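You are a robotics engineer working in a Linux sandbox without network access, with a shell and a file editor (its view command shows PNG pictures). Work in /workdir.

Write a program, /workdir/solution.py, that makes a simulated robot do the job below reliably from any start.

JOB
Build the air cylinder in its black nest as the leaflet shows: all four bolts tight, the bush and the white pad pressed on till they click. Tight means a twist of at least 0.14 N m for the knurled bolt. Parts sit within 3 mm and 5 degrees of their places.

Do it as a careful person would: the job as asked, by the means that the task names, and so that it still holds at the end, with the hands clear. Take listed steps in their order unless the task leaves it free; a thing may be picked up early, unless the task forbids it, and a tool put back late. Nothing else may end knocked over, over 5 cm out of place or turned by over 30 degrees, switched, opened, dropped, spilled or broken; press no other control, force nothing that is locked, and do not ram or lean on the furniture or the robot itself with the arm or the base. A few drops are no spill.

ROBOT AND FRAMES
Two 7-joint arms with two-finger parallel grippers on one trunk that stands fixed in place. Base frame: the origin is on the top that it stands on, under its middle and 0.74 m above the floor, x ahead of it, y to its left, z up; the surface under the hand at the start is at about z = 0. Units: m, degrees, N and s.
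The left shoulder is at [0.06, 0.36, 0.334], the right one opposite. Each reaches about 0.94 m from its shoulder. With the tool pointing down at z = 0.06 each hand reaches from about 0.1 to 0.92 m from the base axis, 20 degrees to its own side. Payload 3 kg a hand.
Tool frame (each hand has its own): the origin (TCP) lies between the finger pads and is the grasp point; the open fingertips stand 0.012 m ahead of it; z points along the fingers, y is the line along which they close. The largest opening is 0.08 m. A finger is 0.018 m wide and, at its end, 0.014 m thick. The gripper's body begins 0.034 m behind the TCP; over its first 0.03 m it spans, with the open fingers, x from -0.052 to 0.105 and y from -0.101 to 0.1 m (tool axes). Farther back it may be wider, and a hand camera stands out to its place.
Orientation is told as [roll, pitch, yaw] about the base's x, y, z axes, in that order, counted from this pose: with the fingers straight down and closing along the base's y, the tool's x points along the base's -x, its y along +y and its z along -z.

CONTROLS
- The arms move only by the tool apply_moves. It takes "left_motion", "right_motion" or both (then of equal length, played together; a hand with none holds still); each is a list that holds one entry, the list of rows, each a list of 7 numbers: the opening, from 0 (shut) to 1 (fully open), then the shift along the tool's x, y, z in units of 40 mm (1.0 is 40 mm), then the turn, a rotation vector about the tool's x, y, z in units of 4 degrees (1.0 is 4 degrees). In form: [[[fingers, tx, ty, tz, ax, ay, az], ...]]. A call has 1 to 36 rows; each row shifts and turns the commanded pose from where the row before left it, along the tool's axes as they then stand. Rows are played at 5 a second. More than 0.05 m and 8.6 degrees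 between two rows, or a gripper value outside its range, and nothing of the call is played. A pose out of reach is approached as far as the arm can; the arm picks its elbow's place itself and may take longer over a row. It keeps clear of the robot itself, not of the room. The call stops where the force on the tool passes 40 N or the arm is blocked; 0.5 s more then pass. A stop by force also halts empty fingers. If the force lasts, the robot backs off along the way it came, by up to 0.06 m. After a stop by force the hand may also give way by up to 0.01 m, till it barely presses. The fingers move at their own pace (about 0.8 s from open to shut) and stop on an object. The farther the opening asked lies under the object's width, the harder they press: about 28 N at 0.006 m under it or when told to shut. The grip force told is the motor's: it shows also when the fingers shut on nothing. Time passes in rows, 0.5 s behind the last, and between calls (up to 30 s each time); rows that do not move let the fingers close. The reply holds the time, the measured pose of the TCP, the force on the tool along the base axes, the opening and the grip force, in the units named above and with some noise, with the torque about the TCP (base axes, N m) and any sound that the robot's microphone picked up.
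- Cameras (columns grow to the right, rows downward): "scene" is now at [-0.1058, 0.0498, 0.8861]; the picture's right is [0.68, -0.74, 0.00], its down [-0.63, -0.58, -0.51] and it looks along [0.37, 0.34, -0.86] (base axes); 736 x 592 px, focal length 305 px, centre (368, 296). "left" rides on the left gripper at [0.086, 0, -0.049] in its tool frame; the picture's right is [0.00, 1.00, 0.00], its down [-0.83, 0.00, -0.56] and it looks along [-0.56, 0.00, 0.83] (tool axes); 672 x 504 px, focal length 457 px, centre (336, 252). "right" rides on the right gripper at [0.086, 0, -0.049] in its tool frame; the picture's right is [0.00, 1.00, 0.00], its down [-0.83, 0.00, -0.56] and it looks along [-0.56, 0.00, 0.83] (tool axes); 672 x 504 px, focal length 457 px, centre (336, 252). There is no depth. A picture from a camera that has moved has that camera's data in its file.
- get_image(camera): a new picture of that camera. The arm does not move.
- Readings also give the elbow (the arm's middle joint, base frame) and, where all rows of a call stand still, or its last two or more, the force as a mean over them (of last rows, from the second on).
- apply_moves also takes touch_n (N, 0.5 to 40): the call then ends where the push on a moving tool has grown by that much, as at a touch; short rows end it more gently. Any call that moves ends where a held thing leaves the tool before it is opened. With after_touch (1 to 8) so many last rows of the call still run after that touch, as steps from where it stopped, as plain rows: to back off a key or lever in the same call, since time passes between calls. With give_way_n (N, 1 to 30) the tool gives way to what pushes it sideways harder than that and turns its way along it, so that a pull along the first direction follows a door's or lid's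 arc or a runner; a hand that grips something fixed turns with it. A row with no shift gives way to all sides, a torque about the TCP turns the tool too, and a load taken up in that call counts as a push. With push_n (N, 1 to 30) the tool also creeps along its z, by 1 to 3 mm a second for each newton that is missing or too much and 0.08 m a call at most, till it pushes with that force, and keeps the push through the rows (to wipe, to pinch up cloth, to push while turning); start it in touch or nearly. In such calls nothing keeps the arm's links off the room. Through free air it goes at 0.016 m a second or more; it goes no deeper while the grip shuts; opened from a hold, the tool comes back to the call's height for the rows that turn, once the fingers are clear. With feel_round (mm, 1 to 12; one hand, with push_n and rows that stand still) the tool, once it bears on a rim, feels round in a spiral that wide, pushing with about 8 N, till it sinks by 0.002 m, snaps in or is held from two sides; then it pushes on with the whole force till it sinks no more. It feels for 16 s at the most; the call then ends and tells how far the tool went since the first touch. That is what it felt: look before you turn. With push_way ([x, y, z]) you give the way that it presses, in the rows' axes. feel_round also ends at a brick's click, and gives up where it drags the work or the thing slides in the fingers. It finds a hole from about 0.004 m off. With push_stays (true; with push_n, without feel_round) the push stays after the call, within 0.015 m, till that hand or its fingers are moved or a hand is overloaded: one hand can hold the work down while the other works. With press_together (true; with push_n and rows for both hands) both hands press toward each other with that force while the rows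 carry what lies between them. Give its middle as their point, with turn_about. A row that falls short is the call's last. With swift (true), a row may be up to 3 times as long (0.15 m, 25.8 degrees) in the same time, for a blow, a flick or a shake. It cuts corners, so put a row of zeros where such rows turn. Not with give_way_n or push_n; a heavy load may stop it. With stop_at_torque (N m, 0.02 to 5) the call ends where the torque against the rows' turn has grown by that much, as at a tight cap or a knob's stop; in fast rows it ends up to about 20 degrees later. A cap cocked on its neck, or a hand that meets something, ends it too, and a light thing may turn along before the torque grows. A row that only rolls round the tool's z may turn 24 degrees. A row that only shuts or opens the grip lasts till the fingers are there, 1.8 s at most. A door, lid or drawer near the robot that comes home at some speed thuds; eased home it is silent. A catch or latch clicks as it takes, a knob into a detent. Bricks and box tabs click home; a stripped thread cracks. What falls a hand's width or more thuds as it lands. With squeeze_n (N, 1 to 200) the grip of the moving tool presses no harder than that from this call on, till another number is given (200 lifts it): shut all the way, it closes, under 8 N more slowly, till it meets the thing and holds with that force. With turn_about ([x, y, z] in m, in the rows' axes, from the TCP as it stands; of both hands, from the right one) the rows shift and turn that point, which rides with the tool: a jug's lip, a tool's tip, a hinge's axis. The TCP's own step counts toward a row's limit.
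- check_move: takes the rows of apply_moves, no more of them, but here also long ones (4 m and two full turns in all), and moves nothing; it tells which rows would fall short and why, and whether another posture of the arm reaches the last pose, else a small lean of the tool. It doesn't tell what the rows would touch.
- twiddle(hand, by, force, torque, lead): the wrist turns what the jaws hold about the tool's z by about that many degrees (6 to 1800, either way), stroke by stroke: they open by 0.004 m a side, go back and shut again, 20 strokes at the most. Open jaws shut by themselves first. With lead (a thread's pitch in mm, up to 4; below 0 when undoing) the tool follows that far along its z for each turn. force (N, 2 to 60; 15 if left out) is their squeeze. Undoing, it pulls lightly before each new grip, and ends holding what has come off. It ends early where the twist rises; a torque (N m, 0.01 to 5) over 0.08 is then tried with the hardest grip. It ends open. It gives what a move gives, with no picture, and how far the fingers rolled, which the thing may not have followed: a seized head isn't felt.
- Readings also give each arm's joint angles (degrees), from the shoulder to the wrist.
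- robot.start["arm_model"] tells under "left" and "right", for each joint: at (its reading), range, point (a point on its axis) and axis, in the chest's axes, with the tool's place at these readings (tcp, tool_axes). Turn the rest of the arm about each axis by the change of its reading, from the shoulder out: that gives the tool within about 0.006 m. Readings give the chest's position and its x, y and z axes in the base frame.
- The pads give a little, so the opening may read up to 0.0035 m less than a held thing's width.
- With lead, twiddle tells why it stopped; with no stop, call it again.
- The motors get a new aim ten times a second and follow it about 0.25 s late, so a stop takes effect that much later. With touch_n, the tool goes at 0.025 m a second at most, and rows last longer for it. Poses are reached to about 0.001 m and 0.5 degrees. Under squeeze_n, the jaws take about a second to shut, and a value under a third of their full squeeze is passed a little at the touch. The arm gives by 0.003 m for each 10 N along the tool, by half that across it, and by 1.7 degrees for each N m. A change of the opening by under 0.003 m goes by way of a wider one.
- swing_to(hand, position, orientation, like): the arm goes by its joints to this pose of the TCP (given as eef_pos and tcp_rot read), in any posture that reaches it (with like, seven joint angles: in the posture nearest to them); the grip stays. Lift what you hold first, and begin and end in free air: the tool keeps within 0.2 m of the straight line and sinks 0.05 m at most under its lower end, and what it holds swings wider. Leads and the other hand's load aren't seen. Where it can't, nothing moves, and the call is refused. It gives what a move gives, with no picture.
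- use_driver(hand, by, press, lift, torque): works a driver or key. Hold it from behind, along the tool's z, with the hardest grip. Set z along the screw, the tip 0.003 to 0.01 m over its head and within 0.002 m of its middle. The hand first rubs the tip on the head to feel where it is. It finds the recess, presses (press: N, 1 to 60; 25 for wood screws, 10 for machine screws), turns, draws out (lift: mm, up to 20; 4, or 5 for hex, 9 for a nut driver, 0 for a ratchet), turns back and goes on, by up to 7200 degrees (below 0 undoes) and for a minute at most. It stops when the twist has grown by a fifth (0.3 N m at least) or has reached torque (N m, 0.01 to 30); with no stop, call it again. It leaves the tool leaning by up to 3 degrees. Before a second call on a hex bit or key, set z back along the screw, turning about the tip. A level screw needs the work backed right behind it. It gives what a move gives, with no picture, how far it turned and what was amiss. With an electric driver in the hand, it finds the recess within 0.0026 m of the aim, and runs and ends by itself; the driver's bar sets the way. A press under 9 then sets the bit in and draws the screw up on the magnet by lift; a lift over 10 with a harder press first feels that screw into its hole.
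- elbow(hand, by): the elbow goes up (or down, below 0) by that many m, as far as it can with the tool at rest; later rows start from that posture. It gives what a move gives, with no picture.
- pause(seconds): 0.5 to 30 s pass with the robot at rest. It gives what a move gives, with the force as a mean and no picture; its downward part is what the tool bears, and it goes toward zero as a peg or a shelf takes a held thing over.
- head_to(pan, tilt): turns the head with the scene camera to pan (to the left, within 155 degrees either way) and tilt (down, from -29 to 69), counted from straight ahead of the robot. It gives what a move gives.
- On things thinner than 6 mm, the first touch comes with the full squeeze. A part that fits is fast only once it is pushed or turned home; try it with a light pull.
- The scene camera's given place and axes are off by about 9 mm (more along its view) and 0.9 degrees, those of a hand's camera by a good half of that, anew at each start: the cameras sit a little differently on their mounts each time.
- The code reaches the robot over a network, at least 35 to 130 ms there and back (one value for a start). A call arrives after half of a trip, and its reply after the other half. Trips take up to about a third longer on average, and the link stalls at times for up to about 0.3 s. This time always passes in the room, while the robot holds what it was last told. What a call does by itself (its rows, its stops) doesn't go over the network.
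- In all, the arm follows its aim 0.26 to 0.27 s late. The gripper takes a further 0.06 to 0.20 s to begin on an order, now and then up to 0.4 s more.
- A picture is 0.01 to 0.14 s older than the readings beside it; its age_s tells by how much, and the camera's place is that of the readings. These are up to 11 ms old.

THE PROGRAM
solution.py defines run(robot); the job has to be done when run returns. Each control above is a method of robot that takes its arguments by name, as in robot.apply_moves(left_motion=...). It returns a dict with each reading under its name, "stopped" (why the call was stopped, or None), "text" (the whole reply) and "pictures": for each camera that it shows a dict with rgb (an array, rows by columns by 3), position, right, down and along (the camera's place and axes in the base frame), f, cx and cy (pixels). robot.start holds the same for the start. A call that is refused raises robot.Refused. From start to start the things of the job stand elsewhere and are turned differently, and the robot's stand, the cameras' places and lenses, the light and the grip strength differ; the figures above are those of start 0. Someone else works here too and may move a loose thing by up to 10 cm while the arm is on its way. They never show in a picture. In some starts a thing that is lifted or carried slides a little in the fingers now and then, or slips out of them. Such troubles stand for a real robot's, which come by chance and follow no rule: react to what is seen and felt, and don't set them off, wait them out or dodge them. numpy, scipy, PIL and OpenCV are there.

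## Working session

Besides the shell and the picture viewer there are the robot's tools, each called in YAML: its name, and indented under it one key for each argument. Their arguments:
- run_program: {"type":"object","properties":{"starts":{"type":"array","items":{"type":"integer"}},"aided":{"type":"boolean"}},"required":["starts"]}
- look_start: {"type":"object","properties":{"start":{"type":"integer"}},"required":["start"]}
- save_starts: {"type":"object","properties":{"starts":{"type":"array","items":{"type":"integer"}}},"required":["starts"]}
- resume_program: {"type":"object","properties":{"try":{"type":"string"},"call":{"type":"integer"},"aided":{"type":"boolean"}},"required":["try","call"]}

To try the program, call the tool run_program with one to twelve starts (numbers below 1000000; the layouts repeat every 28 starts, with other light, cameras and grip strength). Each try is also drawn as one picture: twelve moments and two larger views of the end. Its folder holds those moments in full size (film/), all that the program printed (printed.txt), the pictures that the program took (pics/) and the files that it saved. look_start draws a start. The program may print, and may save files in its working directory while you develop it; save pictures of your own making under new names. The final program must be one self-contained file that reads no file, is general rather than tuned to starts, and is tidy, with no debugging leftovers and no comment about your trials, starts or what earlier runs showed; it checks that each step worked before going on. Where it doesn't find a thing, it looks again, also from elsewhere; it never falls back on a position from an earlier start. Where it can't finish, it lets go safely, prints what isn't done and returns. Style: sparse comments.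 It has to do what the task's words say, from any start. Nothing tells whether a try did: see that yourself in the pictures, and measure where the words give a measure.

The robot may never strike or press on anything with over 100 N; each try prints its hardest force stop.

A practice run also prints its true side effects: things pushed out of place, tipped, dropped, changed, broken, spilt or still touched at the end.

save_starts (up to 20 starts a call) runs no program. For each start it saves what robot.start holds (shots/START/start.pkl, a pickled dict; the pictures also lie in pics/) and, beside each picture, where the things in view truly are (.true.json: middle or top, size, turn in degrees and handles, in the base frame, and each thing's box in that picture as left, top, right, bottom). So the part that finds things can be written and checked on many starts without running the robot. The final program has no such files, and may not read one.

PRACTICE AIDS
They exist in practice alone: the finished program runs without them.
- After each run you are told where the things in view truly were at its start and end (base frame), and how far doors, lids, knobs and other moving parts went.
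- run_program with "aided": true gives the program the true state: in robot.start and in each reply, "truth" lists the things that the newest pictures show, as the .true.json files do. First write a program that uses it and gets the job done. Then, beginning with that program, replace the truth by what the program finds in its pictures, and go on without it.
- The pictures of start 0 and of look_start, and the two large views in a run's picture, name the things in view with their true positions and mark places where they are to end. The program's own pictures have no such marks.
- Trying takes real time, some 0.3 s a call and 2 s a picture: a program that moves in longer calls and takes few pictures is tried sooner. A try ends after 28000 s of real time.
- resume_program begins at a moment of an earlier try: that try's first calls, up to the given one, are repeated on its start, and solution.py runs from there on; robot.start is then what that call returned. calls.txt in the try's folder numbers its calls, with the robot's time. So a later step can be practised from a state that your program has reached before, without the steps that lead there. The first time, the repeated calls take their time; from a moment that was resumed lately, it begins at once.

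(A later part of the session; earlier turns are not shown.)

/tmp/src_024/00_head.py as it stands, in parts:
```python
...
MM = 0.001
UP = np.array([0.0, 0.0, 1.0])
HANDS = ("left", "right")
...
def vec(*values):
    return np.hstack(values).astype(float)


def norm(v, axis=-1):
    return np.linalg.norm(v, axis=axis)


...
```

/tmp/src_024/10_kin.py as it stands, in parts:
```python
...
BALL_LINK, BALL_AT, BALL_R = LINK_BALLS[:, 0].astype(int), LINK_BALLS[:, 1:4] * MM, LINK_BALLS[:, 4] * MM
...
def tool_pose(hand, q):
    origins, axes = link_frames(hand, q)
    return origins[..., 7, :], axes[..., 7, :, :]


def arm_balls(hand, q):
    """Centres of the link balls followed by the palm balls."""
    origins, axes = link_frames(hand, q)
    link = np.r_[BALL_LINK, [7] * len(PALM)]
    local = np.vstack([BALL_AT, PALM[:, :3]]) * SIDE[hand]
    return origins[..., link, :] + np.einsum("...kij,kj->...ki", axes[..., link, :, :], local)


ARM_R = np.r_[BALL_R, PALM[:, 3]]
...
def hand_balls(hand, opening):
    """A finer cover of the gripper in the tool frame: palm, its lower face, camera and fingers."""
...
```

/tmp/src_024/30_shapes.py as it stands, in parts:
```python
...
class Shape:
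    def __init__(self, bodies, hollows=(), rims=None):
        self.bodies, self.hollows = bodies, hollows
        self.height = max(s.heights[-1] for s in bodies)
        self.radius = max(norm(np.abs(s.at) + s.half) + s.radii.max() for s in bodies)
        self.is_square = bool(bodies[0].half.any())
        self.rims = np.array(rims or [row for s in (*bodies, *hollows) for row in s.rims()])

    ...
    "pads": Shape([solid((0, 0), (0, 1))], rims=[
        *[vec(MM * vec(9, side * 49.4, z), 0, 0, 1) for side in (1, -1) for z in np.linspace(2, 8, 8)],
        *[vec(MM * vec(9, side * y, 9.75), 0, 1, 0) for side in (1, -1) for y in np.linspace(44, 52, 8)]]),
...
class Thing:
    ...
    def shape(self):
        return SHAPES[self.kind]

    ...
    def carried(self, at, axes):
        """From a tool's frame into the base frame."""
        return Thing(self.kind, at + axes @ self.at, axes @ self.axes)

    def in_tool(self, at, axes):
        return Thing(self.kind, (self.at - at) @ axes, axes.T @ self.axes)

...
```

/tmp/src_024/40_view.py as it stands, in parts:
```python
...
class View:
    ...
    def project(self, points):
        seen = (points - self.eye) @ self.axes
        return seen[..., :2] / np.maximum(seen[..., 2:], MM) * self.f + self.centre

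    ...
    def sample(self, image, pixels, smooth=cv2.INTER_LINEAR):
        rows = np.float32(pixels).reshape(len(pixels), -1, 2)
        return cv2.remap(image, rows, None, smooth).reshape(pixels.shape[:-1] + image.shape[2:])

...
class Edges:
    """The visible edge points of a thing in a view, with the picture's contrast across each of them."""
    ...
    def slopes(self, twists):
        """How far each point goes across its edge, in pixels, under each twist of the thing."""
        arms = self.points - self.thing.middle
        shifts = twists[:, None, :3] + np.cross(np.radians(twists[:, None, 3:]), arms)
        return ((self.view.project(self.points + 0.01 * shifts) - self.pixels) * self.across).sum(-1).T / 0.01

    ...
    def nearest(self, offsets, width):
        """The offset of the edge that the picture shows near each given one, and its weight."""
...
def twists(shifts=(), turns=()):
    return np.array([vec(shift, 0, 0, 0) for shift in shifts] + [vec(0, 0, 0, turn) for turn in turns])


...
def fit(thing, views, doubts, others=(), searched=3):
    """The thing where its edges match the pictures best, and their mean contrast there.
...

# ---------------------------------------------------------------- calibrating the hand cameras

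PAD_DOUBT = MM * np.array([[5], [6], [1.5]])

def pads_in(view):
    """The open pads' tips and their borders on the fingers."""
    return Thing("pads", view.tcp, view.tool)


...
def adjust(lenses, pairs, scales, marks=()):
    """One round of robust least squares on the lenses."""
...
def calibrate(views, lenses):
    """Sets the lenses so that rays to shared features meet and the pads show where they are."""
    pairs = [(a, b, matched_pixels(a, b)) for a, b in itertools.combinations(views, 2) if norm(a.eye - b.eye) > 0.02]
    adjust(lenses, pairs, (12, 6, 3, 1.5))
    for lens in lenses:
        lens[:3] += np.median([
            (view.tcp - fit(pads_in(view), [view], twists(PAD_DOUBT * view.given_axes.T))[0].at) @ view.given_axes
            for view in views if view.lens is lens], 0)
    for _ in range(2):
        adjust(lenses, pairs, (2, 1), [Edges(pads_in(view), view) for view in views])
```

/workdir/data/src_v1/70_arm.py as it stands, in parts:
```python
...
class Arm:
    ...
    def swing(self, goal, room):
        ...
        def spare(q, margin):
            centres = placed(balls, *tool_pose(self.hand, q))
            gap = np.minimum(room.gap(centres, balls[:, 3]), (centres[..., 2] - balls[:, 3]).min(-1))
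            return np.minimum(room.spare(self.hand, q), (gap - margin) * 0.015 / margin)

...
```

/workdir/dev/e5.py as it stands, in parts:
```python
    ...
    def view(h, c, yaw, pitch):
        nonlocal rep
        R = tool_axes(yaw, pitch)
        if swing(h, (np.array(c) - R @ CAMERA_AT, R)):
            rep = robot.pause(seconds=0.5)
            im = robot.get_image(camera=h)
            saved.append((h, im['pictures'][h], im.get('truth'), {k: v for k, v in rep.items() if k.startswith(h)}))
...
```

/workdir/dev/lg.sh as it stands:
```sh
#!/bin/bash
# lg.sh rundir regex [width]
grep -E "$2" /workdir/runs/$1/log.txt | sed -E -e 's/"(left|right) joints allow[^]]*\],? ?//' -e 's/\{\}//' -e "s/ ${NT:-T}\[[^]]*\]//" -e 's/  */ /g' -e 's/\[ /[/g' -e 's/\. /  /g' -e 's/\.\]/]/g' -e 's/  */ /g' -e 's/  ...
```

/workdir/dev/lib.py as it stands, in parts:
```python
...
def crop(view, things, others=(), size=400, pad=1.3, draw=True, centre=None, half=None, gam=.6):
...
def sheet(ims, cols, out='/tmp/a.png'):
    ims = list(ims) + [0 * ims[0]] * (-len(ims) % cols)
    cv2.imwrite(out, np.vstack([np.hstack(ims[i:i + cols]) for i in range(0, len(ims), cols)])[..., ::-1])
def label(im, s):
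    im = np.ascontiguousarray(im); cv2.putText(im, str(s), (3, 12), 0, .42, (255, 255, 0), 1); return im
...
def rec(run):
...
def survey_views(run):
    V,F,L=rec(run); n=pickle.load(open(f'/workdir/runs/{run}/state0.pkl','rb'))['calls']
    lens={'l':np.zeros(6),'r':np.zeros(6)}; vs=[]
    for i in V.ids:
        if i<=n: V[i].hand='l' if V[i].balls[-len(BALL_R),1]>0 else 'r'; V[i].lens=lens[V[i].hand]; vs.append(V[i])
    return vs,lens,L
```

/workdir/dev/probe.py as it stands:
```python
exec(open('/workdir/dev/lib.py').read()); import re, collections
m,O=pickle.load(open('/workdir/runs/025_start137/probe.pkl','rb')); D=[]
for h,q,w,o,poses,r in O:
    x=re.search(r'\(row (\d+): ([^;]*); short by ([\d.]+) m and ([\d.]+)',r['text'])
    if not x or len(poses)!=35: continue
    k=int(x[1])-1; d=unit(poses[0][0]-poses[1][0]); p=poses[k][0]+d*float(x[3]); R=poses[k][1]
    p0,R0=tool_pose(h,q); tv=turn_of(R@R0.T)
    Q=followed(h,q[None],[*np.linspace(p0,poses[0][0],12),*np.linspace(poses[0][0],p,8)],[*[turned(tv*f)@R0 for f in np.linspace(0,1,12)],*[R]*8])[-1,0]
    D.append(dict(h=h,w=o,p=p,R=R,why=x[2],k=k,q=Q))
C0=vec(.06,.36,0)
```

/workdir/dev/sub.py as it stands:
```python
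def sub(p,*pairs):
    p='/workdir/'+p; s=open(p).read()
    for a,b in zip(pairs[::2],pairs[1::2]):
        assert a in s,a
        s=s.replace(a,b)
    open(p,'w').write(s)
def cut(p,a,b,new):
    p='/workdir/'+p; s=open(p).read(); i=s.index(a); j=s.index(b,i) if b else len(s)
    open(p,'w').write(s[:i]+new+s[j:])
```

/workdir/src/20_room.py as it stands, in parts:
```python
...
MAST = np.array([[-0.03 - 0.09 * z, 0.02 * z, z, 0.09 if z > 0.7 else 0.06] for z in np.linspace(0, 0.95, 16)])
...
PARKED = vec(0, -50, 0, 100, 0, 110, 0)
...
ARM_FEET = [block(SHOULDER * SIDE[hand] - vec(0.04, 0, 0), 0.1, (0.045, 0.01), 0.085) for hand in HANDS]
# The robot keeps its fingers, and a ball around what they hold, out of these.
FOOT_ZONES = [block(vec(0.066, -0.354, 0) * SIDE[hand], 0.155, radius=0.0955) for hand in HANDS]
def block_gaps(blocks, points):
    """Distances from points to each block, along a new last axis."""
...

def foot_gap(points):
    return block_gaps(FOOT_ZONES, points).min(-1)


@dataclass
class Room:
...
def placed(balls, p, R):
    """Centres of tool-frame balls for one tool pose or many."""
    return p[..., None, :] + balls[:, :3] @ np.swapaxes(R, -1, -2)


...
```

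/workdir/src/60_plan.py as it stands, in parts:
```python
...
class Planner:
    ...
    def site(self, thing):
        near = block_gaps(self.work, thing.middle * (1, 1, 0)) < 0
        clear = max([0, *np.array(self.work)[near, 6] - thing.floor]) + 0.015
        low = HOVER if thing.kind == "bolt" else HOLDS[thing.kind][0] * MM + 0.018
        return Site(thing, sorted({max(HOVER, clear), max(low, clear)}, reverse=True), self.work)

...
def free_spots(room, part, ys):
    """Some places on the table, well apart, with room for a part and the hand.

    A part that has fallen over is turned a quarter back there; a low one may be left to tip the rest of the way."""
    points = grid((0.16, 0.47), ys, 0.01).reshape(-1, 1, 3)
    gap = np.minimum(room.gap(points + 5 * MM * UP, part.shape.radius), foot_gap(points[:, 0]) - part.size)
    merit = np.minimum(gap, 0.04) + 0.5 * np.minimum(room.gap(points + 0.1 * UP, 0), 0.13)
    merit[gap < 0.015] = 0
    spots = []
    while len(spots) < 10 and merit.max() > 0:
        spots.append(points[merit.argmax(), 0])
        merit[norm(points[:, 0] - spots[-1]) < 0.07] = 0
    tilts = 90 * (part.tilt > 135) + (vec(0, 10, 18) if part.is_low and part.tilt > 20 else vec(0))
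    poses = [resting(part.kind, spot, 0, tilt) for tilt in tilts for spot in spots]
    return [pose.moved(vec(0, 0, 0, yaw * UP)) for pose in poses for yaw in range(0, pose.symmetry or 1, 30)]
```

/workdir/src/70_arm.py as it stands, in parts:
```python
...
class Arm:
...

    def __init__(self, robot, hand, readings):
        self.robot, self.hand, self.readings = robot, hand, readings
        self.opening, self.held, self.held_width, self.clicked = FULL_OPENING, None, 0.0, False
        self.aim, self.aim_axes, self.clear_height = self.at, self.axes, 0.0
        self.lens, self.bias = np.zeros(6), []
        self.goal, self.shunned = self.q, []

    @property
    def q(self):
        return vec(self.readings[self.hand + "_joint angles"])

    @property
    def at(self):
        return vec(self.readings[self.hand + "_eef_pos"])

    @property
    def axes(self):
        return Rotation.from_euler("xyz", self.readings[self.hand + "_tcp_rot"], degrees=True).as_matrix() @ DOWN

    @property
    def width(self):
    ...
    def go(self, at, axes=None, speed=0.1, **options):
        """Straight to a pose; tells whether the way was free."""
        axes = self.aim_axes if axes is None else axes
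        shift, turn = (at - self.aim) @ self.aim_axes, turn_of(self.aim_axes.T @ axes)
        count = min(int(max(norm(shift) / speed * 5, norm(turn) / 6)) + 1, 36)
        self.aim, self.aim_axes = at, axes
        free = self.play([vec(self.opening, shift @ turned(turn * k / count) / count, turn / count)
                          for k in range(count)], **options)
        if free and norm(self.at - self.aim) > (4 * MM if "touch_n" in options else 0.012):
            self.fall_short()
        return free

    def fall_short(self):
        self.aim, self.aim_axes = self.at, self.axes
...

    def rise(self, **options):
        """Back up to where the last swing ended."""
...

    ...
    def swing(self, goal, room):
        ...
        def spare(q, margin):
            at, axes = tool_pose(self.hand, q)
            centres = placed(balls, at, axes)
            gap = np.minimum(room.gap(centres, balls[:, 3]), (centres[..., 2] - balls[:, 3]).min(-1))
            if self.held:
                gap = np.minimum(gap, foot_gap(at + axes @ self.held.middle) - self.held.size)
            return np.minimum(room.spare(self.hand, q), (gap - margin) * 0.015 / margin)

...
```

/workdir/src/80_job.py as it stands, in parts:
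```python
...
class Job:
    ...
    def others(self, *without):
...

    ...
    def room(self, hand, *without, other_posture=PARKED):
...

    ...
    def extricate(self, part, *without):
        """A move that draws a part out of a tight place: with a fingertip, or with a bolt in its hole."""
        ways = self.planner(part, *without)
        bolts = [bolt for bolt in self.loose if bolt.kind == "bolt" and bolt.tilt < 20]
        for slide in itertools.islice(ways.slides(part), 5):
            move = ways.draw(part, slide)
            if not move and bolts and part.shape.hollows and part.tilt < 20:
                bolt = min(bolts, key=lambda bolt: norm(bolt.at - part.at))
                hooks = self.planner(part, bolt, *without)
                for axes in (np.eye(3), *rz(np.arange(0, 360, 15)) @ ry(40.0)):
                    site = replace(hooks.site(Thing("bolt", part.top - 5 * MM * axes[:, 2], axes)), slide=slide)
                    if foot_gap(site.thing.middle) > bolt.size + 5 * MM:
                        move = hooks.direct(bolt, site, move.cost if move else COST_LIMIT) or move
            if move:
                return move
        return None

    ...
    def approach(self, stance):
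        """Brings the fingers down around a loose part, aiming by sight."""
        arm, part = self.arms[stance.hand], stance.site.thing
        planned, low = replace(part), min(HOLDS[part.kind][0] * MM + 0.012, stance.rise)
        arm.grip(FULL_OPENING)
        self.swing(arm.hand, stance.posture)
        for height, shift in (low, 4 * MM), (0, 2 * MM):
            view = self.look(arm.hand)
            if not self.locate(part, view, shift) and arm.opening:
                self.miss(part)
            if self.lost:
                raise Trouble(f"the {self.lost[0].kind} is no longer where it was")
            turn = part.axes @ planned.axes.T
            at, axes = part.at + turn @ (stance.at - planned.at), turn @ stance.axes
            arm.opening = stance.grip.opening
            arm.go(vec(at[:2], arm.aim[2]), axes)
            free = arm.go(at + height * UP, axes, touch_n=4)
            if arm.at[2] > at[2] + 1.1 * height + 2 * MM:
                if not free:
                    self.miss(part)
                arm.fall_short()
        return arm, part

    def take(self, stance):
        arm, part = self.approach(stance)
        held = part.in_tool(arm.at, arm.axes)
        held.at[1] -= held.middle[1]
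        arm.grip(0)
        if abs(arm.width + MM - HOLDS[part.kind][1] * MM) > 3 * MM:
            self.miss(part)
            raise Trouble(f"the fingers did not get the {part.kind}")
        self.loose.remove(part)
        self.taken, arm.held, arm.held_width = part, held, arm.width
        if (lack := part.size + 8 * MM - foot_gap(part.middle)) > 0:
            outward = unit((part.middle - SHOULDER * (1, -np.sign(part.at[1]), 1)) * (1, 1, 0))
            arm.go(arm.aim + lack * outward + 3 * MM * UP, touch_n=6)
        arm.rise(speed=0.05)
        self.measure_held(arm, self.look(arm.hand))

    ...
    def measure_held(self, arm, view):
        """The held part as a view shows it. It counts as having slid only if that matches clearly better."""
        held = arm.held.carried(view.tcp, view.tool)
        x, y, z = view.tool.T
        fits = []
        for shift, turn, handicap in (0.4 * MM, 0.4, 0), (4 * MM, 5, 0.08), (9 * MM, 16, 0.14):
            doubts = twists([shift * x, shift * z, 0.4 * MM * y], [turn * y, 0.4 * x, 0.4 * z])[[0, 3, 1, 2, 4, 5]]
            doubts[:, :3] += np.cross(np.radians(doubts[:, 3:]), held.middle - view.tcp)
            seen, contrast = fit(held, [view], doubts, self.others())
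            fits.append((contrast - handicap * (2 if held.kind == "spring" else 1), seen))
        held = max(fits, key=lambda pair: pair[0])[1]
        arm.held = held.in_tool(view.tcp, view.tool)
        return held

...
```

```bash
cd /workdir; cat > /tmp/a.py <<'E'
exec(open('/workdir/dev/probe.py').read())
def gaps(h,q,w):
    o=HANDS[h=='left']; p,R=tool_pose(h,q); hb=hand_balls(h,w)
    A=np.vstack([np.c_[arm_balls(h,q),ARM_R][8:len(BALL_R)],np.c_[placed(hb,p,R),hb[:,3]]]); names=[f'L{l}' for l in BALL_LINK[8:]]+[str((b[:3]*1000).round().astype(int)) for b in hb]
    out=''
    for nm,B in (('other',np.c_[arm_balls(o,PARKED),ARM_R][3:]),('mast',MAST)):
        g=norm(A[:,None,:3]-B[:,:3])-A[:,None,3]-B[:,3]; i,j=np.unravel_index(g.argmin(),g.shape); out+=f' {nm} {g.min()*1000:.0f} {names[i]}-{j}'
    g=foot_gap(A[:,:3])-A[:,3]; out+=f' foot {g.min()*1000:.0f} {names[g.argmin()]}'
    return out
for d in D:
    if 'other' in d['why'] or norm((d['p']-C0)[:2])>.2: print(d['h'],d['why'][-9:],(d['p']*1000).round(),gaps(d['h'],d['q'],d['w']))
print(gaps('right',vec(55,30,27,126,-58,15,54),.07)); print(gaps('right',vec(52,29,27,126,-56,15,56),.07));print(gaps('right',vec(62,56,17,73,69,46,64),.017))
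E
python /tmp/a.py; for r in 140 145 147 148 149 152 153 156 158 160 162 166; do echo "== $r"; awk '/^>> /{s=$0} /apply/{p=$0} /err \[/{l=$0; gsub(/[\[\]]/," ",l); split(l,a," "); e=sqrt(a[2]^2+a[3]^2+a[4]^2); if(e>7 && p!~/stopped/ && p!~/push_n/ && substr(s,1,22)!=last){last=substr(s,1,22); print substr(s,1,90); sub(/ F\[.*w/," w",p); print p; print $0}}' runs/024_start$r/log.txt | sed -E 's/  */ /g' | head -6 | cut -c1-150; done
```

```text
right other arm [ 89. 235. 100.]  other -4 [ 92   0 -62]-1 mast 16 L5-7 foot 15 [ 7 43  9]
right ot's body [54. 55. 15.]  other 212 L6-5 mast -33 L6-3 foot 96 L5
right other arm [187. 346. 100.]  other 7 L5-5 mast 139 L3-7 foot -6 [-47 -15 -39]
right ot's body [63. 85. 30.]  other 108 L5-5 mast -35 [  0 -97 -39]-1 foot 106 [102  17 -42]
right ot's body [87. 94. 15.]  other 196 [-47 -15 -39]-0 mast -9 [  0  72 -66]-1 foot 119 L2
right other arm [ 64. 171. 100.]  other 3 L5-5 mast -11 L5-8 foot 32 [ 92   0 -62]
right other arm [181. 343. 100.]  other -17 L5-5 mast 141 L3-8 foot -12 [-27   0 -60]
right ot's body [ 45.  85. 100.]  other 144 [ 92   0 -62]-5 mast -57 [  0 -72 -66]-2 foot 119 L2
right other arm [173. 301. 150.]  other 11 L5-5 mast 127 L5-7 foot 2 [-7 43  9]
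right ot's body [88. 97. 30.]  other 199 [ -7 -51   9]-0 mast -1 [-20  97 -39]-1 foot 116 L6
right other arm [188. 337. 100.]  other 8 L5-5 mast 164 L3-8 foot -6 [-47  15 -39]
right ot's body [67. 80. 15.]  other 121 L5-5 mast -86 L5-6 foot 108 [102 -17 -42]
right other arm [185. 344.  60.]  other -4 [ 92   0 -62]-0 mast 75 L3-7 foot -20 [ 92   0 -62]
right other arm [103. 249. 150.]  other 8 L6-5 mast 2 L5-6 foot 1 [-7 26  9]
right ot's body [23. 83. 60.]  other 87 L5-5 mast -68 [  0 -70 -92]-2 foot 106 [102  17 -42]
right other arm [ 63. 241. 150.]  other 11 L6-5 mast -24 L5-5 foot 3 [-7 18  9]
right other arm [179. 278. 100.]  other -20 L5-5 mast 65 L3-9 foot 9 [ 92   0 -62]
right ot's body [24. 93. 15.]  other 163 L6-5 mast -38 [  0  70 -92]-2 foot 119 L2
 other 28 L6-5 mast 24 L5-4 foot -5 [-47  15 -39]
 other 31 L6-5 mast 44 L5-4 foot -5 [-20  97 -39]
 other 17 [ 20 -97 -39]-1 mast 94 L3-7 foot -7 [-20 -97 -39]
== 140
== 145
== 147
>> press bush
 396 504s apply r o31 d[-10.9 0.1 -24.1] r[0. 0. 0.] -> [329.3 463. 140.1] [ 0.2 -24.1 82.5] w31.0 q[ 63 66 16 51 -12 41 -8] 
 err [ -1.2 -1.4 -13.7] [-0.2 -0.1 0. ]
>> take stance wiper ring left rise 70 [198.1 431.5 16.1] [ 0. 36. 15.] q[ 93. 82. -79. 
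 846 1696s apply l o80 d[ 8.1 -10.1 3.7] r[-1.1 4.4 6.9] -> [150.4 461.2 75.9] [ 2.8 43.7 15. ] w80.2 q[ 82 66 -73 170 59 80 -59] 
 err [ 6.5 12.2 -3.7] [ 5.2 -3.7 6.1]
== 148
>> hook stance bolt right rise 70 [195.5 444.1 98. ] [ 0. 64. -45.] q[63. 54. 15. 74. 7
 133 192s apply r 'touch_n': 3.0 o0 d[-44.9 0.2 22.6] r[0. 0. 0.] -> [195.4 444.1 150.1] [ 0.1 63.4 -45. ] w16.9 q[62 56 17 73 69 46 64] 
 err [-0.1 0. 32.3] [ 0.3 -0.1 -0.3] foot [139.5 501. 58.4]
>> take stance magnet ring left rise 70 [325.5 476.3 15.2] [ 0. -18. 112.5] q[ 97. 68
 369 552s apply l o80 d[-0.6 -6.1 4.6] r[ 2.2 2.9 -4.8] -> [175.1 355.4 134.7] [62.9 40.6 75.6] w80.0 q[-23 5 21 162 1 83 48] 
 err [2.3 3.6 6.2] [-3.2 -0.6 -5.1]
== 149
>> take stance front head right rise 70 [ 86.8 220. 23.7] [ 0. -18. 77.4] q[ 55. 29
 476 680s apply r 'touch_n': 4.0 o70 d[14.2 0. 43.7] r[0. 0. 0.] -> [ 88.8 222.7 92.8] [ 0.1 -17.9 77.2] w70.1 q[ 55 30 27 126 -58 15 54] 
 err [ 0.1 -0.4 45.1] [-0.1 0.1 -0.2]
== 152
>> take stance cushion ring right rise 23 [177.6 395. 15.9] [ 0. -24. 165.] q[ 46. 77.
 149 218s apply r o80 d[-13.9 2.8 25.4] r[-0.3 -1.9 -2.2] -> [189.9 393.4 48.1] [ 0.2 -22.8 163.8] w80.1 q[ 46 75 50 64 -31 57 -80] 
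 err [12.3 -1.6 9.2] [-0.5 -1.1 -1.1]
>> put piston stance piston right rise 99 [330.2 266.2 133.3] [ 0. -12. 67.5] q[ 69. 
 269 468s apply r o18 d[ -22.6 0.1 -103.3] r[0. 0. 0.] -> [328.1 266. 224.9] [ 0.2 -12.3 67.4] w17.6 q[ 67 24 0 106 1 38 -1] 
 err [-1.9 -0.2 -7.4] [ 0. 0.2 -0.1]
== 153
>> take stance magnet ring left rise 70 [145.1 455.7 15.4] [ 0. 42. 7.5] q[ 96. 88. -
 296 411s apply l o80 d[3.5 2.6 3.6] r[-0. 0. -2.1] -> [177.7 428.4 89.4] [-15.6 41.9 -14.5] w79.8 q[ 92 66 -78 168 56 86 -73] 
 err [10.1 -5.3 1.4] [-3. -0.5 -2.9]
>> take stance spring left rise 70 [245.6 510.6 35.1] [ -0. 54. -37.5] q[ 24. 3. -37
 362 594s apply l o80 d[ 4.5 -0.9 3.3] r[ 1. 2.2 -0.7] -> [177.7 428.4 89.4] [-15.6 41.9 -14.5] w79.8 q[ 92 66 -78 168 56 86 -73] 
 err [11.7 0.8 -2. ] [ 0.1 -4.8 -1.6]
== 156
>> take stance magnet ring left rise 26 [112. 476.3 15.4] [ 0. 42. 15.] q[ 78. 79. -60.
 283 397s apply l o80 d[5.2 5.2 6.5] r[ 0.2 0.2 -2.1] -> [159.9 454.6 47. ] [-9.4 39.6 0.4] w79.7 q[ 76 60 -68 169 64 72 -69] 
 err [10.1 -4.3 2. ] [-1.4 -0.9 -1.8]
>> take stance spring right rise 70 [287.3 397.1 35.3] [ 0. -12. 157.5] q[ 65. 63. 1
 321 561s apply l o80 d[ 6.7 -4.8 4. ] r[1.3 3.1 0.3] -> [159.1 454.4 46.9] [-9.4 39.6 0.4] w79.7 q[ 76 59 -68 169 64 72 -69] 
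 err [ 7.2 5.4 -1.9] [ 1.5 -3. -0.2]
== 158
== 160
>> press bush
 386 501s apply r o30 d[-10.9 -0.1 -24.4] r[0. 0. 0.] -> [329.9 463.3 139.2] [ -0.3 -24. 90.4] w30.7 q[ 65 67 12 49 -3 42 -21] 
 err [ -0.1 -0.8 -14.6] [-0.1 -0.1 0.3]
>> put bolt 2 stance bolt right rise 157 [308.6 442. 145.7] [ 0. -18. 90.] q[ 57. 57. 
 475 633s apply r o25 d[ -50. 1.3 -148.3] r[0. 0. 0.] -> [307.5 443. 295.2] [ 0.3 -18.8 90. ] w24.6 q[ 57 56 31 49 -21 62 -11] 
 err [-0.6 0.5 -7.5] [ 0.2 -0.2 0.1]
== 162
== 166
>> press pad
 1298 2302s apply r o0 d[ 19.1 -0.1 -43.9] r[0. 0. 0.] -> [327.5 207.2 190.7] [ 0. 23.6 90. ] w0.0 q[ 66 36 2 86 -10 81 -19] 
 err [ -0.2 -2.8 -14.3] [-0.1 0.1 0. ]
```

```bash
cd /workdir; for r in runs/02[0-3]_* runs/01[7-9]_*; do awk -v r=$r '/^>> /{s=$0} /apply/{p=$0} /err \[/{l=$0; gsub(/[\[\]]/," ",l); split(l,a," "); e=sqrt(a[2]^2+a[3]^2+a[4]^2); if(e>16 && p!~/stopped/ && p!~/push_n/ && substr(s,1,22)!=last){last=substr(s,1,22); print r, substr(s,1,90); sub(/ F\[.*w/," w",p); print p; print $0}}' $r/log.txt | sed -E 's/  */ /g' | head -6 | cut -c1-150; done; sed -i '/^for d in D/,$d' /tmp/a.py
```

```text
runs/020_start118 >> press bush
 484 626s apply r o13 d[ 0. 0. -79.6] r[0. 0. 0.] -> [329.6 366.4 192.1] [ 0.2 -0.1 22.6] w13.5 q[72 52 -4 60 3 68 46] 
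 err [ -0.7 -2.6 -21.1] [ 0.2 -0. 0.1]
runs/020_start121 >> take stance front head right rise 70 [ 87. 218.8 23.7] [ 0. -18. 77.4] q[ 43. 34
 322 388s apply r o0 d[-21.6 0. -66.6] r[0. 0. 0.] -> [ 87.8 219.8 43.1] [ 0. -17.9 77.6] w57.9 q[ 50 40 31 122 -77 18 68] 
 err [ 0.3 -0.7 -50.6] [-0.1 0. 0.2] foot [ 88.4 222.4 19.6]
runs/020_start121 >> press bush
 401 488s apply r o13 d[ 0. 0. -79.5] r[0. 0. 0.] -> [329.8 265.7 196.6] [-0.1 -0.1 22.8] w13.2 q[68 31 -2 95 1 54 43] 
 err [ -1.1 -2.1 -16.6] [-0.1 -0.1 0.1]
```

```bash
cd /workdir; cat > /tmp/a.py <<'E'
exec(open('/workdir/dev/sub.py').read())
sub('src/70_arm.py',
'''            if self.held:
                gap = np.minimum(gap, foot_gap(at + axes @ self.held.middle) - self.held.size)
''','',
'''            at, axes = tool_pose(self.hand, q)
            centres = placed(balls, at, axes)
''','''            centres = placed(balls, *tool_pose(self.hand, q))
''',
'''        if free and norm(self.at - self.aim) > (4 * MM if "touch_n" in options else 0.012):
            self.fall_short()
        return free
''','''        if norm(self.at - self.aim) > (4 * MM if "touch_n" in options else 0.012):
            self.aim, self.aim_axes, free = self.at, self.axes, False
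        return free
''',
'''    @property
    def load(self):''','''    @property
    def touched(self):
        return bool(self.readings["stopped"])

    @property
    def load(self):''')
sub('src/20_room.py',"# The robot keeps its fingers, and a ball around what they hold, out of these.","# The robot does not let its hands into these.",
'''def foot_gap(points):
    return block_gaps(FOOT_ZONES, points).min(-1)


''','')
sub('src/60_plan.py',"np.minimum(room.gap(points + 5 * MM * UP, part.shape.radius), foot_gap(points[:, 0]) - part.size)","room.gap(points + 5 * MM * UP, part.shape.radius)")
cut('src/80_job.py','        if (lack := part.size','        arm.rise(speed=0.05)','')
sub('src/80_job.py','''                    if foot_gap(site.thing.middle) > bolt.size + 5 * MM:
                        move =''','''                    move =''',
'''            free = arm.go(at + height * UP, axes, touch_n=4)
''','''            arm.go(at + height * UP, axes, touch_n=4)
''',"                if not free:\n","                if arm.touched:\n",
"part.shape.hollows and part.tilt < 20","part.shape.is_bored and part.tilt < 20")
sub('src/30_shapes.py','''        self.rims = np.array(rims or''','''        self.is_bored = any(s.heights[-1] == self.height for s in hollows)
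        self.rims = np.array(rims or''')
E
python /tmp/a.py; (timeout 900 python dev/dry.py 10 11 12 24 9 > /tmp/d1.txt 2>&1 &  timeout 900 python dev/dry.py 13 14 16 19 3 7 > /tmp/d2.txt 2>&1 &) ; cat > /tmp/b.py <<'E'
exec(open('/workdir/dev/lib.py').read())
vs,lens,L=survey_views('024_start140')
v=[v for v in vs if v.hand=='l'][1]; w=[v for v in vs if v.hand=='r'][1]
lens['l'][:]=L['left']; lens['r'][:]=L['right']
ims=[]
for u in (v,w):
    for s in (1,-1):
        t=pads_in(u); c=u.project(u.tcp+u.tool@vec(.009,s*.048,.003)); h=45; g=np.linspace(-h,h,400); uv=np.stack(np.meshgrid(c[0]+g,c[1]+g),-1)
        im=np.uint8(255*(u.sample(u.rgb,uv,cv2.INTER_CUBIC)/255)**.6)
        for p in (Edges(t,u).pixels-c+h)/(2*h)*399: cv2.circle(im,tuple(np.int32(p*16)),20,(255,0,255),-1,cv2.LINE_AA,4)
        ims.append(im)
sheet(ims,4)
E
python /tmp/b.py
```

```text
(no output)
```

View /tmp/a.png

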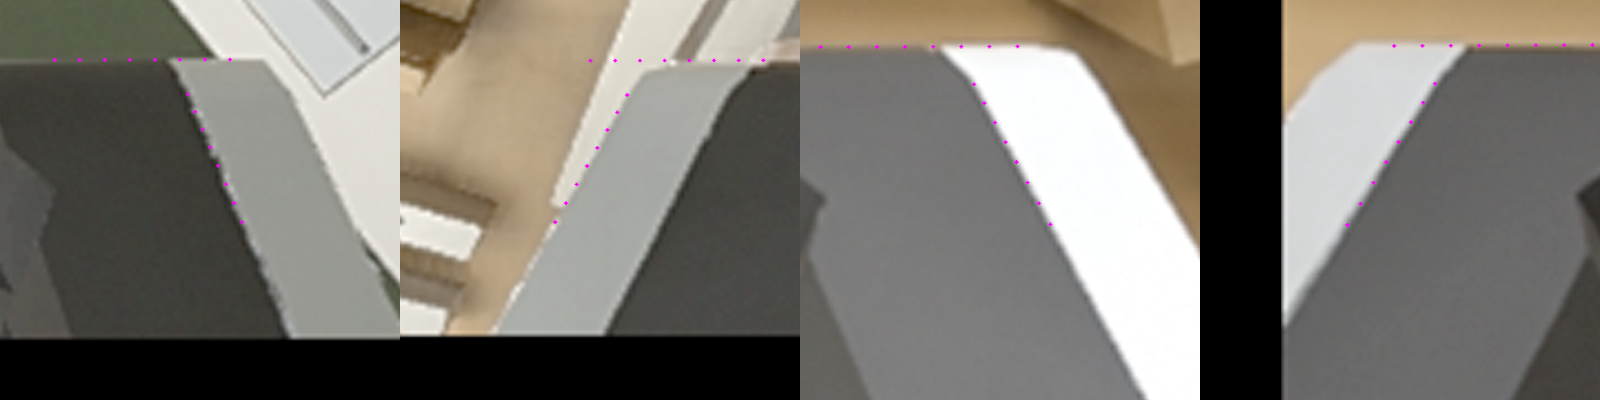

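```bash
cd /workdir; cat > /tmp/a.py <<'E'
exec(open('/workdir/dev/sub.py').read())
sub('src/30_shapes.py',"*[vec(MM * vec(9, side * 49.4, z), 0, 0, 1) for side in (1, -1) for z in np.linspace(2, 8, 8)],","*[vec(MM * vec(9, y, z), 0, 0, 1) for y in (-54.25, -49.4, 49.4, 54.25) for z in np.linspace(2, 7.5, 8)],")
sub('src/40_view.py',"    adjust(lenses, pairs, (12, 6, 3, 1.5))\n","    adjust(lenses, pairs, (12, 6, 3, 1.5))\n    adjust(lenses, pairs, (2, 1))\n",
"The open pads' tips and their borders on the fingers.","The open fingers' tips and the light stripes beside their pads.")
E
python /tmp/a.py; cat > dev/cal2.py <<'E'
exec(open('/workdir/dev/lib.py').read()); import os
S=[1e3,1e3,1e3,10,10,10]
for r in sys.argv[1:]:
    vs,lens,L=survey_views(os.path.basename(r)); calibrate(vs,list(lens.values())); out=[]
    for h,H in zip('lr',HANDS):
        o=[];i=[]
        for v in vs:
            if v.hand==h:
                e=Edges(pads_in(v),v); f,w=e.nearest(np.zeros(len(e.points)),2.); y=(e.points-v.tcp)@v.tool[:,1]; s=e.slopes(twists([v.tool[:,1]*MM]))[:,0]
                o+=list((f/s*np.sign(y))[np.abs(np.abs(y)-.05425)<2e-4]); i+=list((f/s*np.sign(y))[np.abs(np.abs(y)-.0494)<1e-5])
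        out+=[(lens[h]-L[H])*S,np.round([np.median(i),np.median(o)],2)]
    print(r[-3:],*out,flush=True)
E
python dev/cal2.py runs/024_* 2>&1 | grep -v -i -E "warn|o\+="; cat /tmp/d1.txt /tmp/d2.txt
```

```text
140 [-2.68 -2.81 -4.04 -5.92  2.96 -0.35] [-0.02  0.03] [ 0.15 -0.39  0.21 -2.92 -0.86  0.12] [-0.02  0.04]
145 [-0.03  0.02  0.05  0.03  0.02  0.01] [-0.02  0.02] [ 0.01  0.04  0.08  0.03 -0.02 -0.02] [-0.05  0.07]
147 [-0.01  0.03  0.06  0.05  0.01  0.05] [-0.05  0.23] [ 0.01  0.06  0.14  0.07 -0.02 -0.01] [-0.08  0.09]
148 [-0.01  0.05  0.09  0.07  0.01  0.03] [-0.06  0.16] [ 0.02  0.03  0.05  0.05 -0.03 -0.01] [-0.03  0.05]
149 [-0.03  0.    0.    0.    0.02  0.02] [0.01 0.  ] [ 0.02  0.01  0.04  0.   -0.02 -0.02] [-0.01  0.02]
152 [-0.03  0.04  0.08  0.05  0.02  0.03] [-0.04  0.06] [ 0.01  0.02  0.05  0.04 -0.02 -0.01] [-0.03  0.04]
153 [-0.01  0.07  0.13  0.1   0.    0.01] [-0.06  0.17] [-0.03  0.05  0.12  0.07  0.03 -0.04] [-0.07  0.12]
156 [-0.03 -0.01 -0.02 -0.03  0.03  0.03] [ 0.02 -0.01] [ 0.01  0.02  0.06 -0.   -0.02  0.01] [-0.04  0.06]
158 [-0.03  0.03  0.05  0.05  0.02  0.04] [-0.02  0.04] [ 0.02  0.01  0.    0.04 -0.03 -0.01] [ 0.   -0.02]
160 [-0.03  0.03  0.06  0.05  0.02  0.03] [-0.03  0.06] [ 0.03  0.05  0.09  0.08 -0.04  0.01] [-0.04  0.06]
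162 [-0.03  0.01  0.02  0.01  0.02  0.03] [-0.    0.02] [ 0.03 -0.   -0.01 -0.01 -0.02 -0.03] [ 0.01 -0.02]
166 [-0.03  0.04  0.09  0.05  0.03  0.04] [-0.05  0.06] [ 0.02  0.02  0.04  0.03 -0.03  0.01] [-0.02  0.03]
```

```bash
cd /workdir; sed -i 's/54.25/54.35/g' src/30_shapes.py dev/cal2.py; cat > /tmp/a.py <<'E'
exec(open('/workdir/dev/sub.py').read())
cut('src/80_job.py','''        """The held part as a view shows it. It''','''        arm.held = held.in_tool(view.tcp''','''        held = fit_held(arm.held.carried(view.tcp, view.tool), view, self.others())
''')
sub('src/40_view.py','''

# ---------------------------------------------------------------- calibrating''','''

def fit_held(held, view, others):
    """A held part as a view shows it. It counts as having slid only if that matches clearly better."""
    x, y, z = view.tool.T
    lean, fits = 3 if held.kind in ("bolt", "piston") else 0.4, []
    for shift, turn, handicap in (0.4 * MM, lean, 0), (4 * MM, 5, 0.08), (9 * MM, 16, 0.14):
        doubts = twists([shift * x, shift * z, 0.4 * MM * y], [turn * y, lean * x, 0.4 * z])[[0, 3, 1, 4, 2, 5]]
        doubts[:, :3] += np.cross(np.radians(doubts[:, 3:]), held.middle - view.tcp)
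        seen, contrast = fit(held, [view], doubts, others, searched=4)
        fits.append((contrast - handicap * (2 if held.kind == "spring" else 1), seen))
    return max(fits, key=lambda pair: pair[0])[1]


# ---------------------------------------------------------------- calibrating''')
E
python /tmp/a.py; cat > /tmp/b.py <<'E'
exec(open('/workdir/dev/lib.py').read())
ims=[]
for run in ('024_start166','024_start160','024_start147','024_start149'):
    V,F,L=rec(run); seen=set(); prev=None
    for f in F:
        if f['caller']=='measure_held' and f['thing'].kind in('bolt','piston') and f['ids'][0] not in seen:
            i=f['ids'][0]; seen.add(i); v=V[i]; old=max([(g['c']-h,k,g) for k,(g,h) in enumerate(zip([g for g in F if g['ids']==[i] and g['caller']=='measure_held'],(0,.08,.14)))])
            g=prev.carried(v.tcp,v.tool) if prev and i-pi<25 else f['thing']
            t0=time.time(); r=fit_held(g,v,f['others']); prev=r.in_tool(v.tcp,v.tool); pi=i
            c=np.sqrt((e:=Edges(r,v,f['others'])).nearest(np.zeros(len(e.points)),1.)[1]).mean()
            d=(r.at-old[2]['res'].at)@v.tool*1000
            print(run[-3:],i,r.kind,'old',old[1],round(old[2]['c'],2),'new',round(c,2),'foot',prev.at*1000,'diff',d.round(1))
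            if norm(d)>.7 and len(ims)<12:
                for t in (old[2]['res'],r): ims.append(label(crop(v,[t],f['others'],size=260,centre=t.at+.008*t.axis,half=.014 if t.kind=='bolt' else .02),i))
sheet(ims,6)
E
python /tmp/b.py;  cat /tmp/d1.txt /tmp/d2.txt
```

```text
166 278 piston old 0 0.43 new 0.43 foot [74.1  -0.4  67.94] diff [-0.1  0.   0.2]
166 284 piston old 0 0.52 new 0.52 foot [74.26 -0.16 67.73] diff [-0.  0.  0.]
166 288 piston old 0 0.53 new 0.53 foot [74.28 -0.12 67.71] diff [ 0.  0. -0.]
166 834 bolt old 0 0.27 new 0.49 foot [ -2.67   2.26 121.23] diff [-1.5  3.2 -0. ]
166 839 bolt old 0 0.24 new 0.49 foot [ -2.63   2.12 121.26] diff [-1.4  3.6 -0. ]
166 843 bolt old 0 0.27 new 0.5 foot [ -2.65   2.16 121.27] diff [-0.7  3.6 -0. ]
166 848 bolt old 0 0.24 new 0.49 foot [ -9.16   1.53 121.15] diff [-6.3  3.1  0.3]
166 852 bolt old 0 0.16 new 0.41 foot [-31.22   0.77 117.2 ] diff [-28.5   2.5  -3.8]
166 856 bolt old 0 0.13 new 0.44 foot [-42.28   0.54 113.12] diff [-39.5   2.   -7.8]
166 860 bolt old 1 0.23 new 0.42 foot [-42.29   0.48 113.12] diff [-28.2   1.7  -5.3]
166 864 bolt old 0 0.19 new 0.48 foot [-42.25   0.51 113.13] diff [-28.1   1.4  -5.3]
166 868 bolt old 0 0.22 new 0.44 foot [-42.22   0.47 113.15] diff [-28.    1.   -5.3]
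166 873 bolt old 2 0.43 new 0.45 foot [-41.05  -0.12 111.53] diff [ 0.2  1.1 -1.5]
166 878 bolt old 0 0.54 new 0.54 foot [-40.95  -0.51 111.56] diff [ 0.8  0.  -1.3]
166 882 bolt old 0 0.58 new 0.59 foot [-40.91  -0.31 111.59] diff [ 0.9 -0.  -1.3]
166 906 bolt old 0 0.49 new 0.23 foot [-33.25   3.29 114.53] diff [-33.2   2.6  -5. ]
166 909 bolt old 0 0.51 new 0.43 foot [ -4.97   1.   120.66] diff [-4.8  0.2  1.1]
166 913 bolt old 0 0.56 new 0.53 foot [ -0.41   0.73 120.24] diff [-0.3  0.   0.7]
166 961 bolt old 0 0.35 new 0.53 foot [ -0.1    1.86 120.2 ] diff [ 0.   0.6 -0. ]
166 964 bolt old 0 0.52 new 0.52 foot [ -0.     1.47 120.22] diff [ 0.  0. -0.]
166 968 bolt old 0 0.57 new 0.57 foot [  0.02   1.47 120.21] diff [ 0.  0. -0.]
166 991 bolt old 0 0.47 new 0.46 foot [ -3.72  -0.87 119.59] diff [-4.2  0.2  0.8]
166 996 bolt old 0 0.4 new 0.39 foot [ -3.32  -0.95 119.57] diff [-4.4  0.3  0.9]
166 1000 bolt old 0 0.43 new 0.47 foot [  3.36  -1.39 119.05] diff [ 1.5 -0.1  0.5]
160 220 piston old 0 0.46 new 0.46 foot [20.76  0.24 99.51] diff [ 0. -0. -0.]
160 227 piston old 0 0.52 new 0.52 foot [20.97  0.1  99.37] diff [ 0.1 -0.  -0.1]
160 231 piston old 0 0.52 new 0.52 foot [21.04  0.07 99.35] diff [ 0.1 -0.  -0.1]
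160 419 bolt old 0 0.47 new 0.48 foot [-23.15  -0.82 119.57] diff [ 0.1 -0.   0.1]
160 424 bolt old 0 0.51 new 0.51 foot [-23.17  -0.69 119.53] diff [-0.   0.   0.1]
160 428 bolt old 0 0.5 new 0.5 foot [-23.12  -0.71 119.52] diff [-0.   0.   0.1]
160 460 bolt old 0 0.46 new 0.46 foot [ 36.94  -1.1  116.24] diff [ 0.2 -0.  -0. ]
160 465 bolt old 0 0.47 new 0.48 foot [ 37.02  -0.91 116.29] diff [0.1 0.  0. ]
160 469 bolt old 0 0.4 new 0.41 foot [ 36.89  -0.92 116.34] diff [0.1 0.  0. ]
160 502 bolt old 0 0.48 new 0.48 foot [-24.54   0.03 119.01] diff [-0. -0. -0.]
160 507 bolt old 0 0.5 new 0.5 foot [-24.6    0.01 118.98] diff [-0. -0. -0.]
160 511 bolt old 0 0.49 new 0.49 foot [-24.59   0.14 118.99] diff [ 0.  0. -0.]
160 534 bolt old 0 0.49 new 0.48 foot [-37.15   0.48 115.2 ] diff [ 0.3 -0.  -0.4]
160 539 bolt old 0 0.48 new 0.5 foot [-37.28   0.34 115.12] diff [ 0.3 -0.  -0.4]
160 543 bolt old 0 0.48 new 0.47 foot [-37.06   0.46 115.17] diff [ 0.3 -0.  -0.4]
147 217 piston old 0 0.37 new 0.37 foot [21.13  0.   98.97] diff [ 0.1 -0.  -0.1]
147 224 piston old 0 0.43 new 0.43 foot [21.15  0.02 98.86] diff [ 0.  0. -0.]
147 228 piston old 0 0.41 new 0.41 foot [21.17  0.02 98.89] diff [ 0.  0. -0.]
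147 428 bolt old 0 0.32 new 0.42 foot [-22.92  -1.32 119.19] diff [ 1.1 -0.8  0.2]
147 432 bolt old 0 0.47 new 0.48 foot [-22.97  -0.79 119.16] diff [ 0.1 -0.   0.1]
147 436 bolt old 0 0.44 new 0.44 foot [-22.9   -0.76 119.2 ] diff [-0.  -0.   0.1]
147 466 bolt old 0 0.44 new 0.44 foot [ 35.94  -0.8  116.76] diff [-0. -0.  0.]
147 472 bolt old 0 0.44 new 0.44 foot [ 35.95  -0.77 116.82] diff [ 0. -0. -0.]
147 476 bolt old 0 0.37 new 0.37 foot [ 35.83  -0.81 116.89] diff [-0. -0. -0.]
147 509 bolt old 0 0.41 new 0.41 foot [-36.02  -0.2  116.49] diff [-0. -0. -0.]
147 513 bolt old 0 0.41 new 0.41 foot [-35.99   0.23 116.53] diff [0.  0.1 0. ]
147 517 bolt old 0 0.41 new 0.41 foot [-36.06   0.11 116.55] diff [-0. -0.  0.]
147 540 bolt old 0 0.26 new 0.45 foot [-36.74  -2.66 116.01] diff [ 0.1 -1.9 -0.4]
147 545 bolt old 0 0.31 new 0.47 foot [-36.73  -2.65 116.  ] diff [ 0.2 -1.8 -0.4]
147 549 bolt old 0 0.38 new 0.42 foot [-36.61  -2.58 116.05] diff [ 0.3 -0.3 -0.4]
149 272 piston old 0 0.53 new 0.53 foot [  2.25  -0.05 100.5 ] diff [0.  0.  0.1]
149 322 piston old 1 0.49 new 0.48 foot [53.65 -0.02 87.72] diff [-0.   0.   1.1]
149 326 piston old 1 0.57 new 0.53 foot [56.91 -0.16 85.87] diff [0.5 0.  0.3]
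149 330 piston old 0 0.57 new 0.53 foot [56.91 -0.14 86.02] diff [0.5 0.  0.4]
149 335 piston old 0 0.55 new 0.51 foot [56.79  0.01 86.18] diff [0.5 0.  0.5]
149 339 piston old 0 0.55 new 0.51 foot [55.07 -0.04 87.15] diff [0.3 0.  1. ]
149 343 piston old 0 0.35 new 0.42 foot [52.35 -0.38 88.8 ] diff [-1.6 -0.1  2.3]
```

View /tmp/a.png

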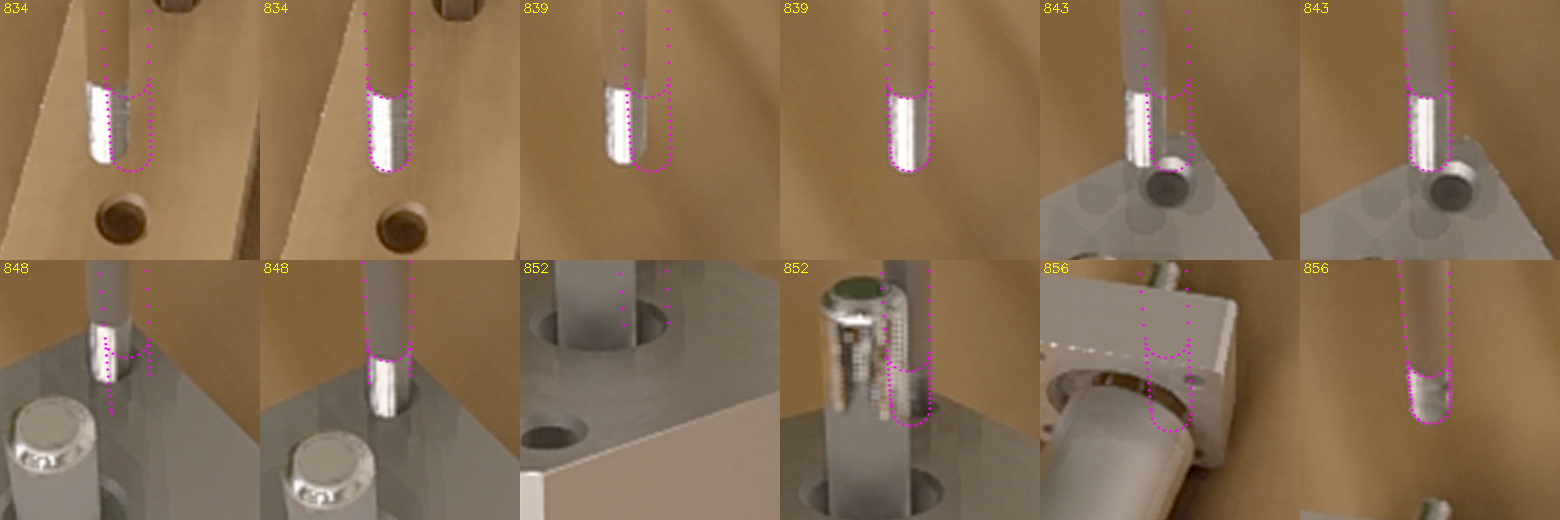

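```bash
cd /workdir; cat > /tmp/b.py <<'E'
exec(open('/workdir/dev/lib.py').read())
ims=[]
V,F,L=rec('024_start166')
for i in (991,996,1000):
    f=[g for g in F if g['ids']==[i] and g['caller']=='measure_held'][0]; v=V[i]; r=fit_held(f['thing'],v,f['others'])
    for t,d in ((r,0),(f['res'],1),(r,1)): ims.append(label(crop(v,[t],f['others'],size=280,centre=r.at+.008*r.axis,half=.014,draw=d),i))
    ims.append(crop(v,[r],f['others'],size=280,centre=r.at+.085*r.axis,half=.06))
sheet(ims,4)
E
python /tmp/b.py;  cat /tmp/d1.txt /tmp/d2.txt; dev/lg.sh 024_start166 "^ +(99[2-9]|100[0-6]) " 150
```

```text
 992 1343s swing r dq 5 -> [451.3 135.8 305.3] [1.8 -7.6 22.1] F[-0.8 1.4 -1.3] w17.3 
 993 1344s swing r dq 1 -> [384.5 191.5 302.6] [-0.9 -3.7 55.7] F[0.2 0.2 -0.5] w17.3 
 994 1345s swing r dq 1 -> [309.2 236.7 301] [0.1 0.2 89.7] F[-0.2 0.2 0.1] w17.3 
 997 1347s apply r o0 d[-1.5 -1.8 -0] -> [310.9 238.5 300.8] [0.5 -0.6 90.1] F[1.1 0.2 -0.6] w17.3 
 998 1350s apply r touch_n: 5.0 o0 d[0.5 -0.7 62.3] -> [310.8 239.2 238.8] [0.5 -0.6 90.1] F[0.2 0 0] w17.3 
 1001 1352s apply r o0 d[-0.1 -0 0] -> [310.7 239.2 238.4] [0.5 -0.6 90.1] F[0.7 0 -0.5] w17.3 
 1002 1353s apply r touch_n: 5.0 o0 d[0.1 -0 4.1] -> [310.1 238.8 234] [0.5 -0.6 90.1] F[0.4 -0.4 -0.7] w17.3 
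 1003 1359s apply r touch_n: 6.0 o0 d[1.4 -1.1 96.4] -> [309.3 237.6 142.9] [0.5 -0.6 90.1] F[-1.5 -0.1 1.1] w17.3 TOUCH 
 1004 1361s apply r push_n: 10.0 o0 d[0 0 0] -> [309 238.5 142.7] [0.4 -0.6 90.2] F[-2.2 -2.1 10.6] w17.3 
 1005 1363s apply r o25 d[0 0 0] -> [309.1 238.3 142.5] [0.4 -0.6 90.1] F[-0.3 -0.3 0] w25.3 
 1006 1365s apply r o25 d[-2.2 1.7 -158.3] -> [310 238.1 294.5] [0.4 -0.6 90.1] F[0.3 -0.1 -0.4] w25.3 
```

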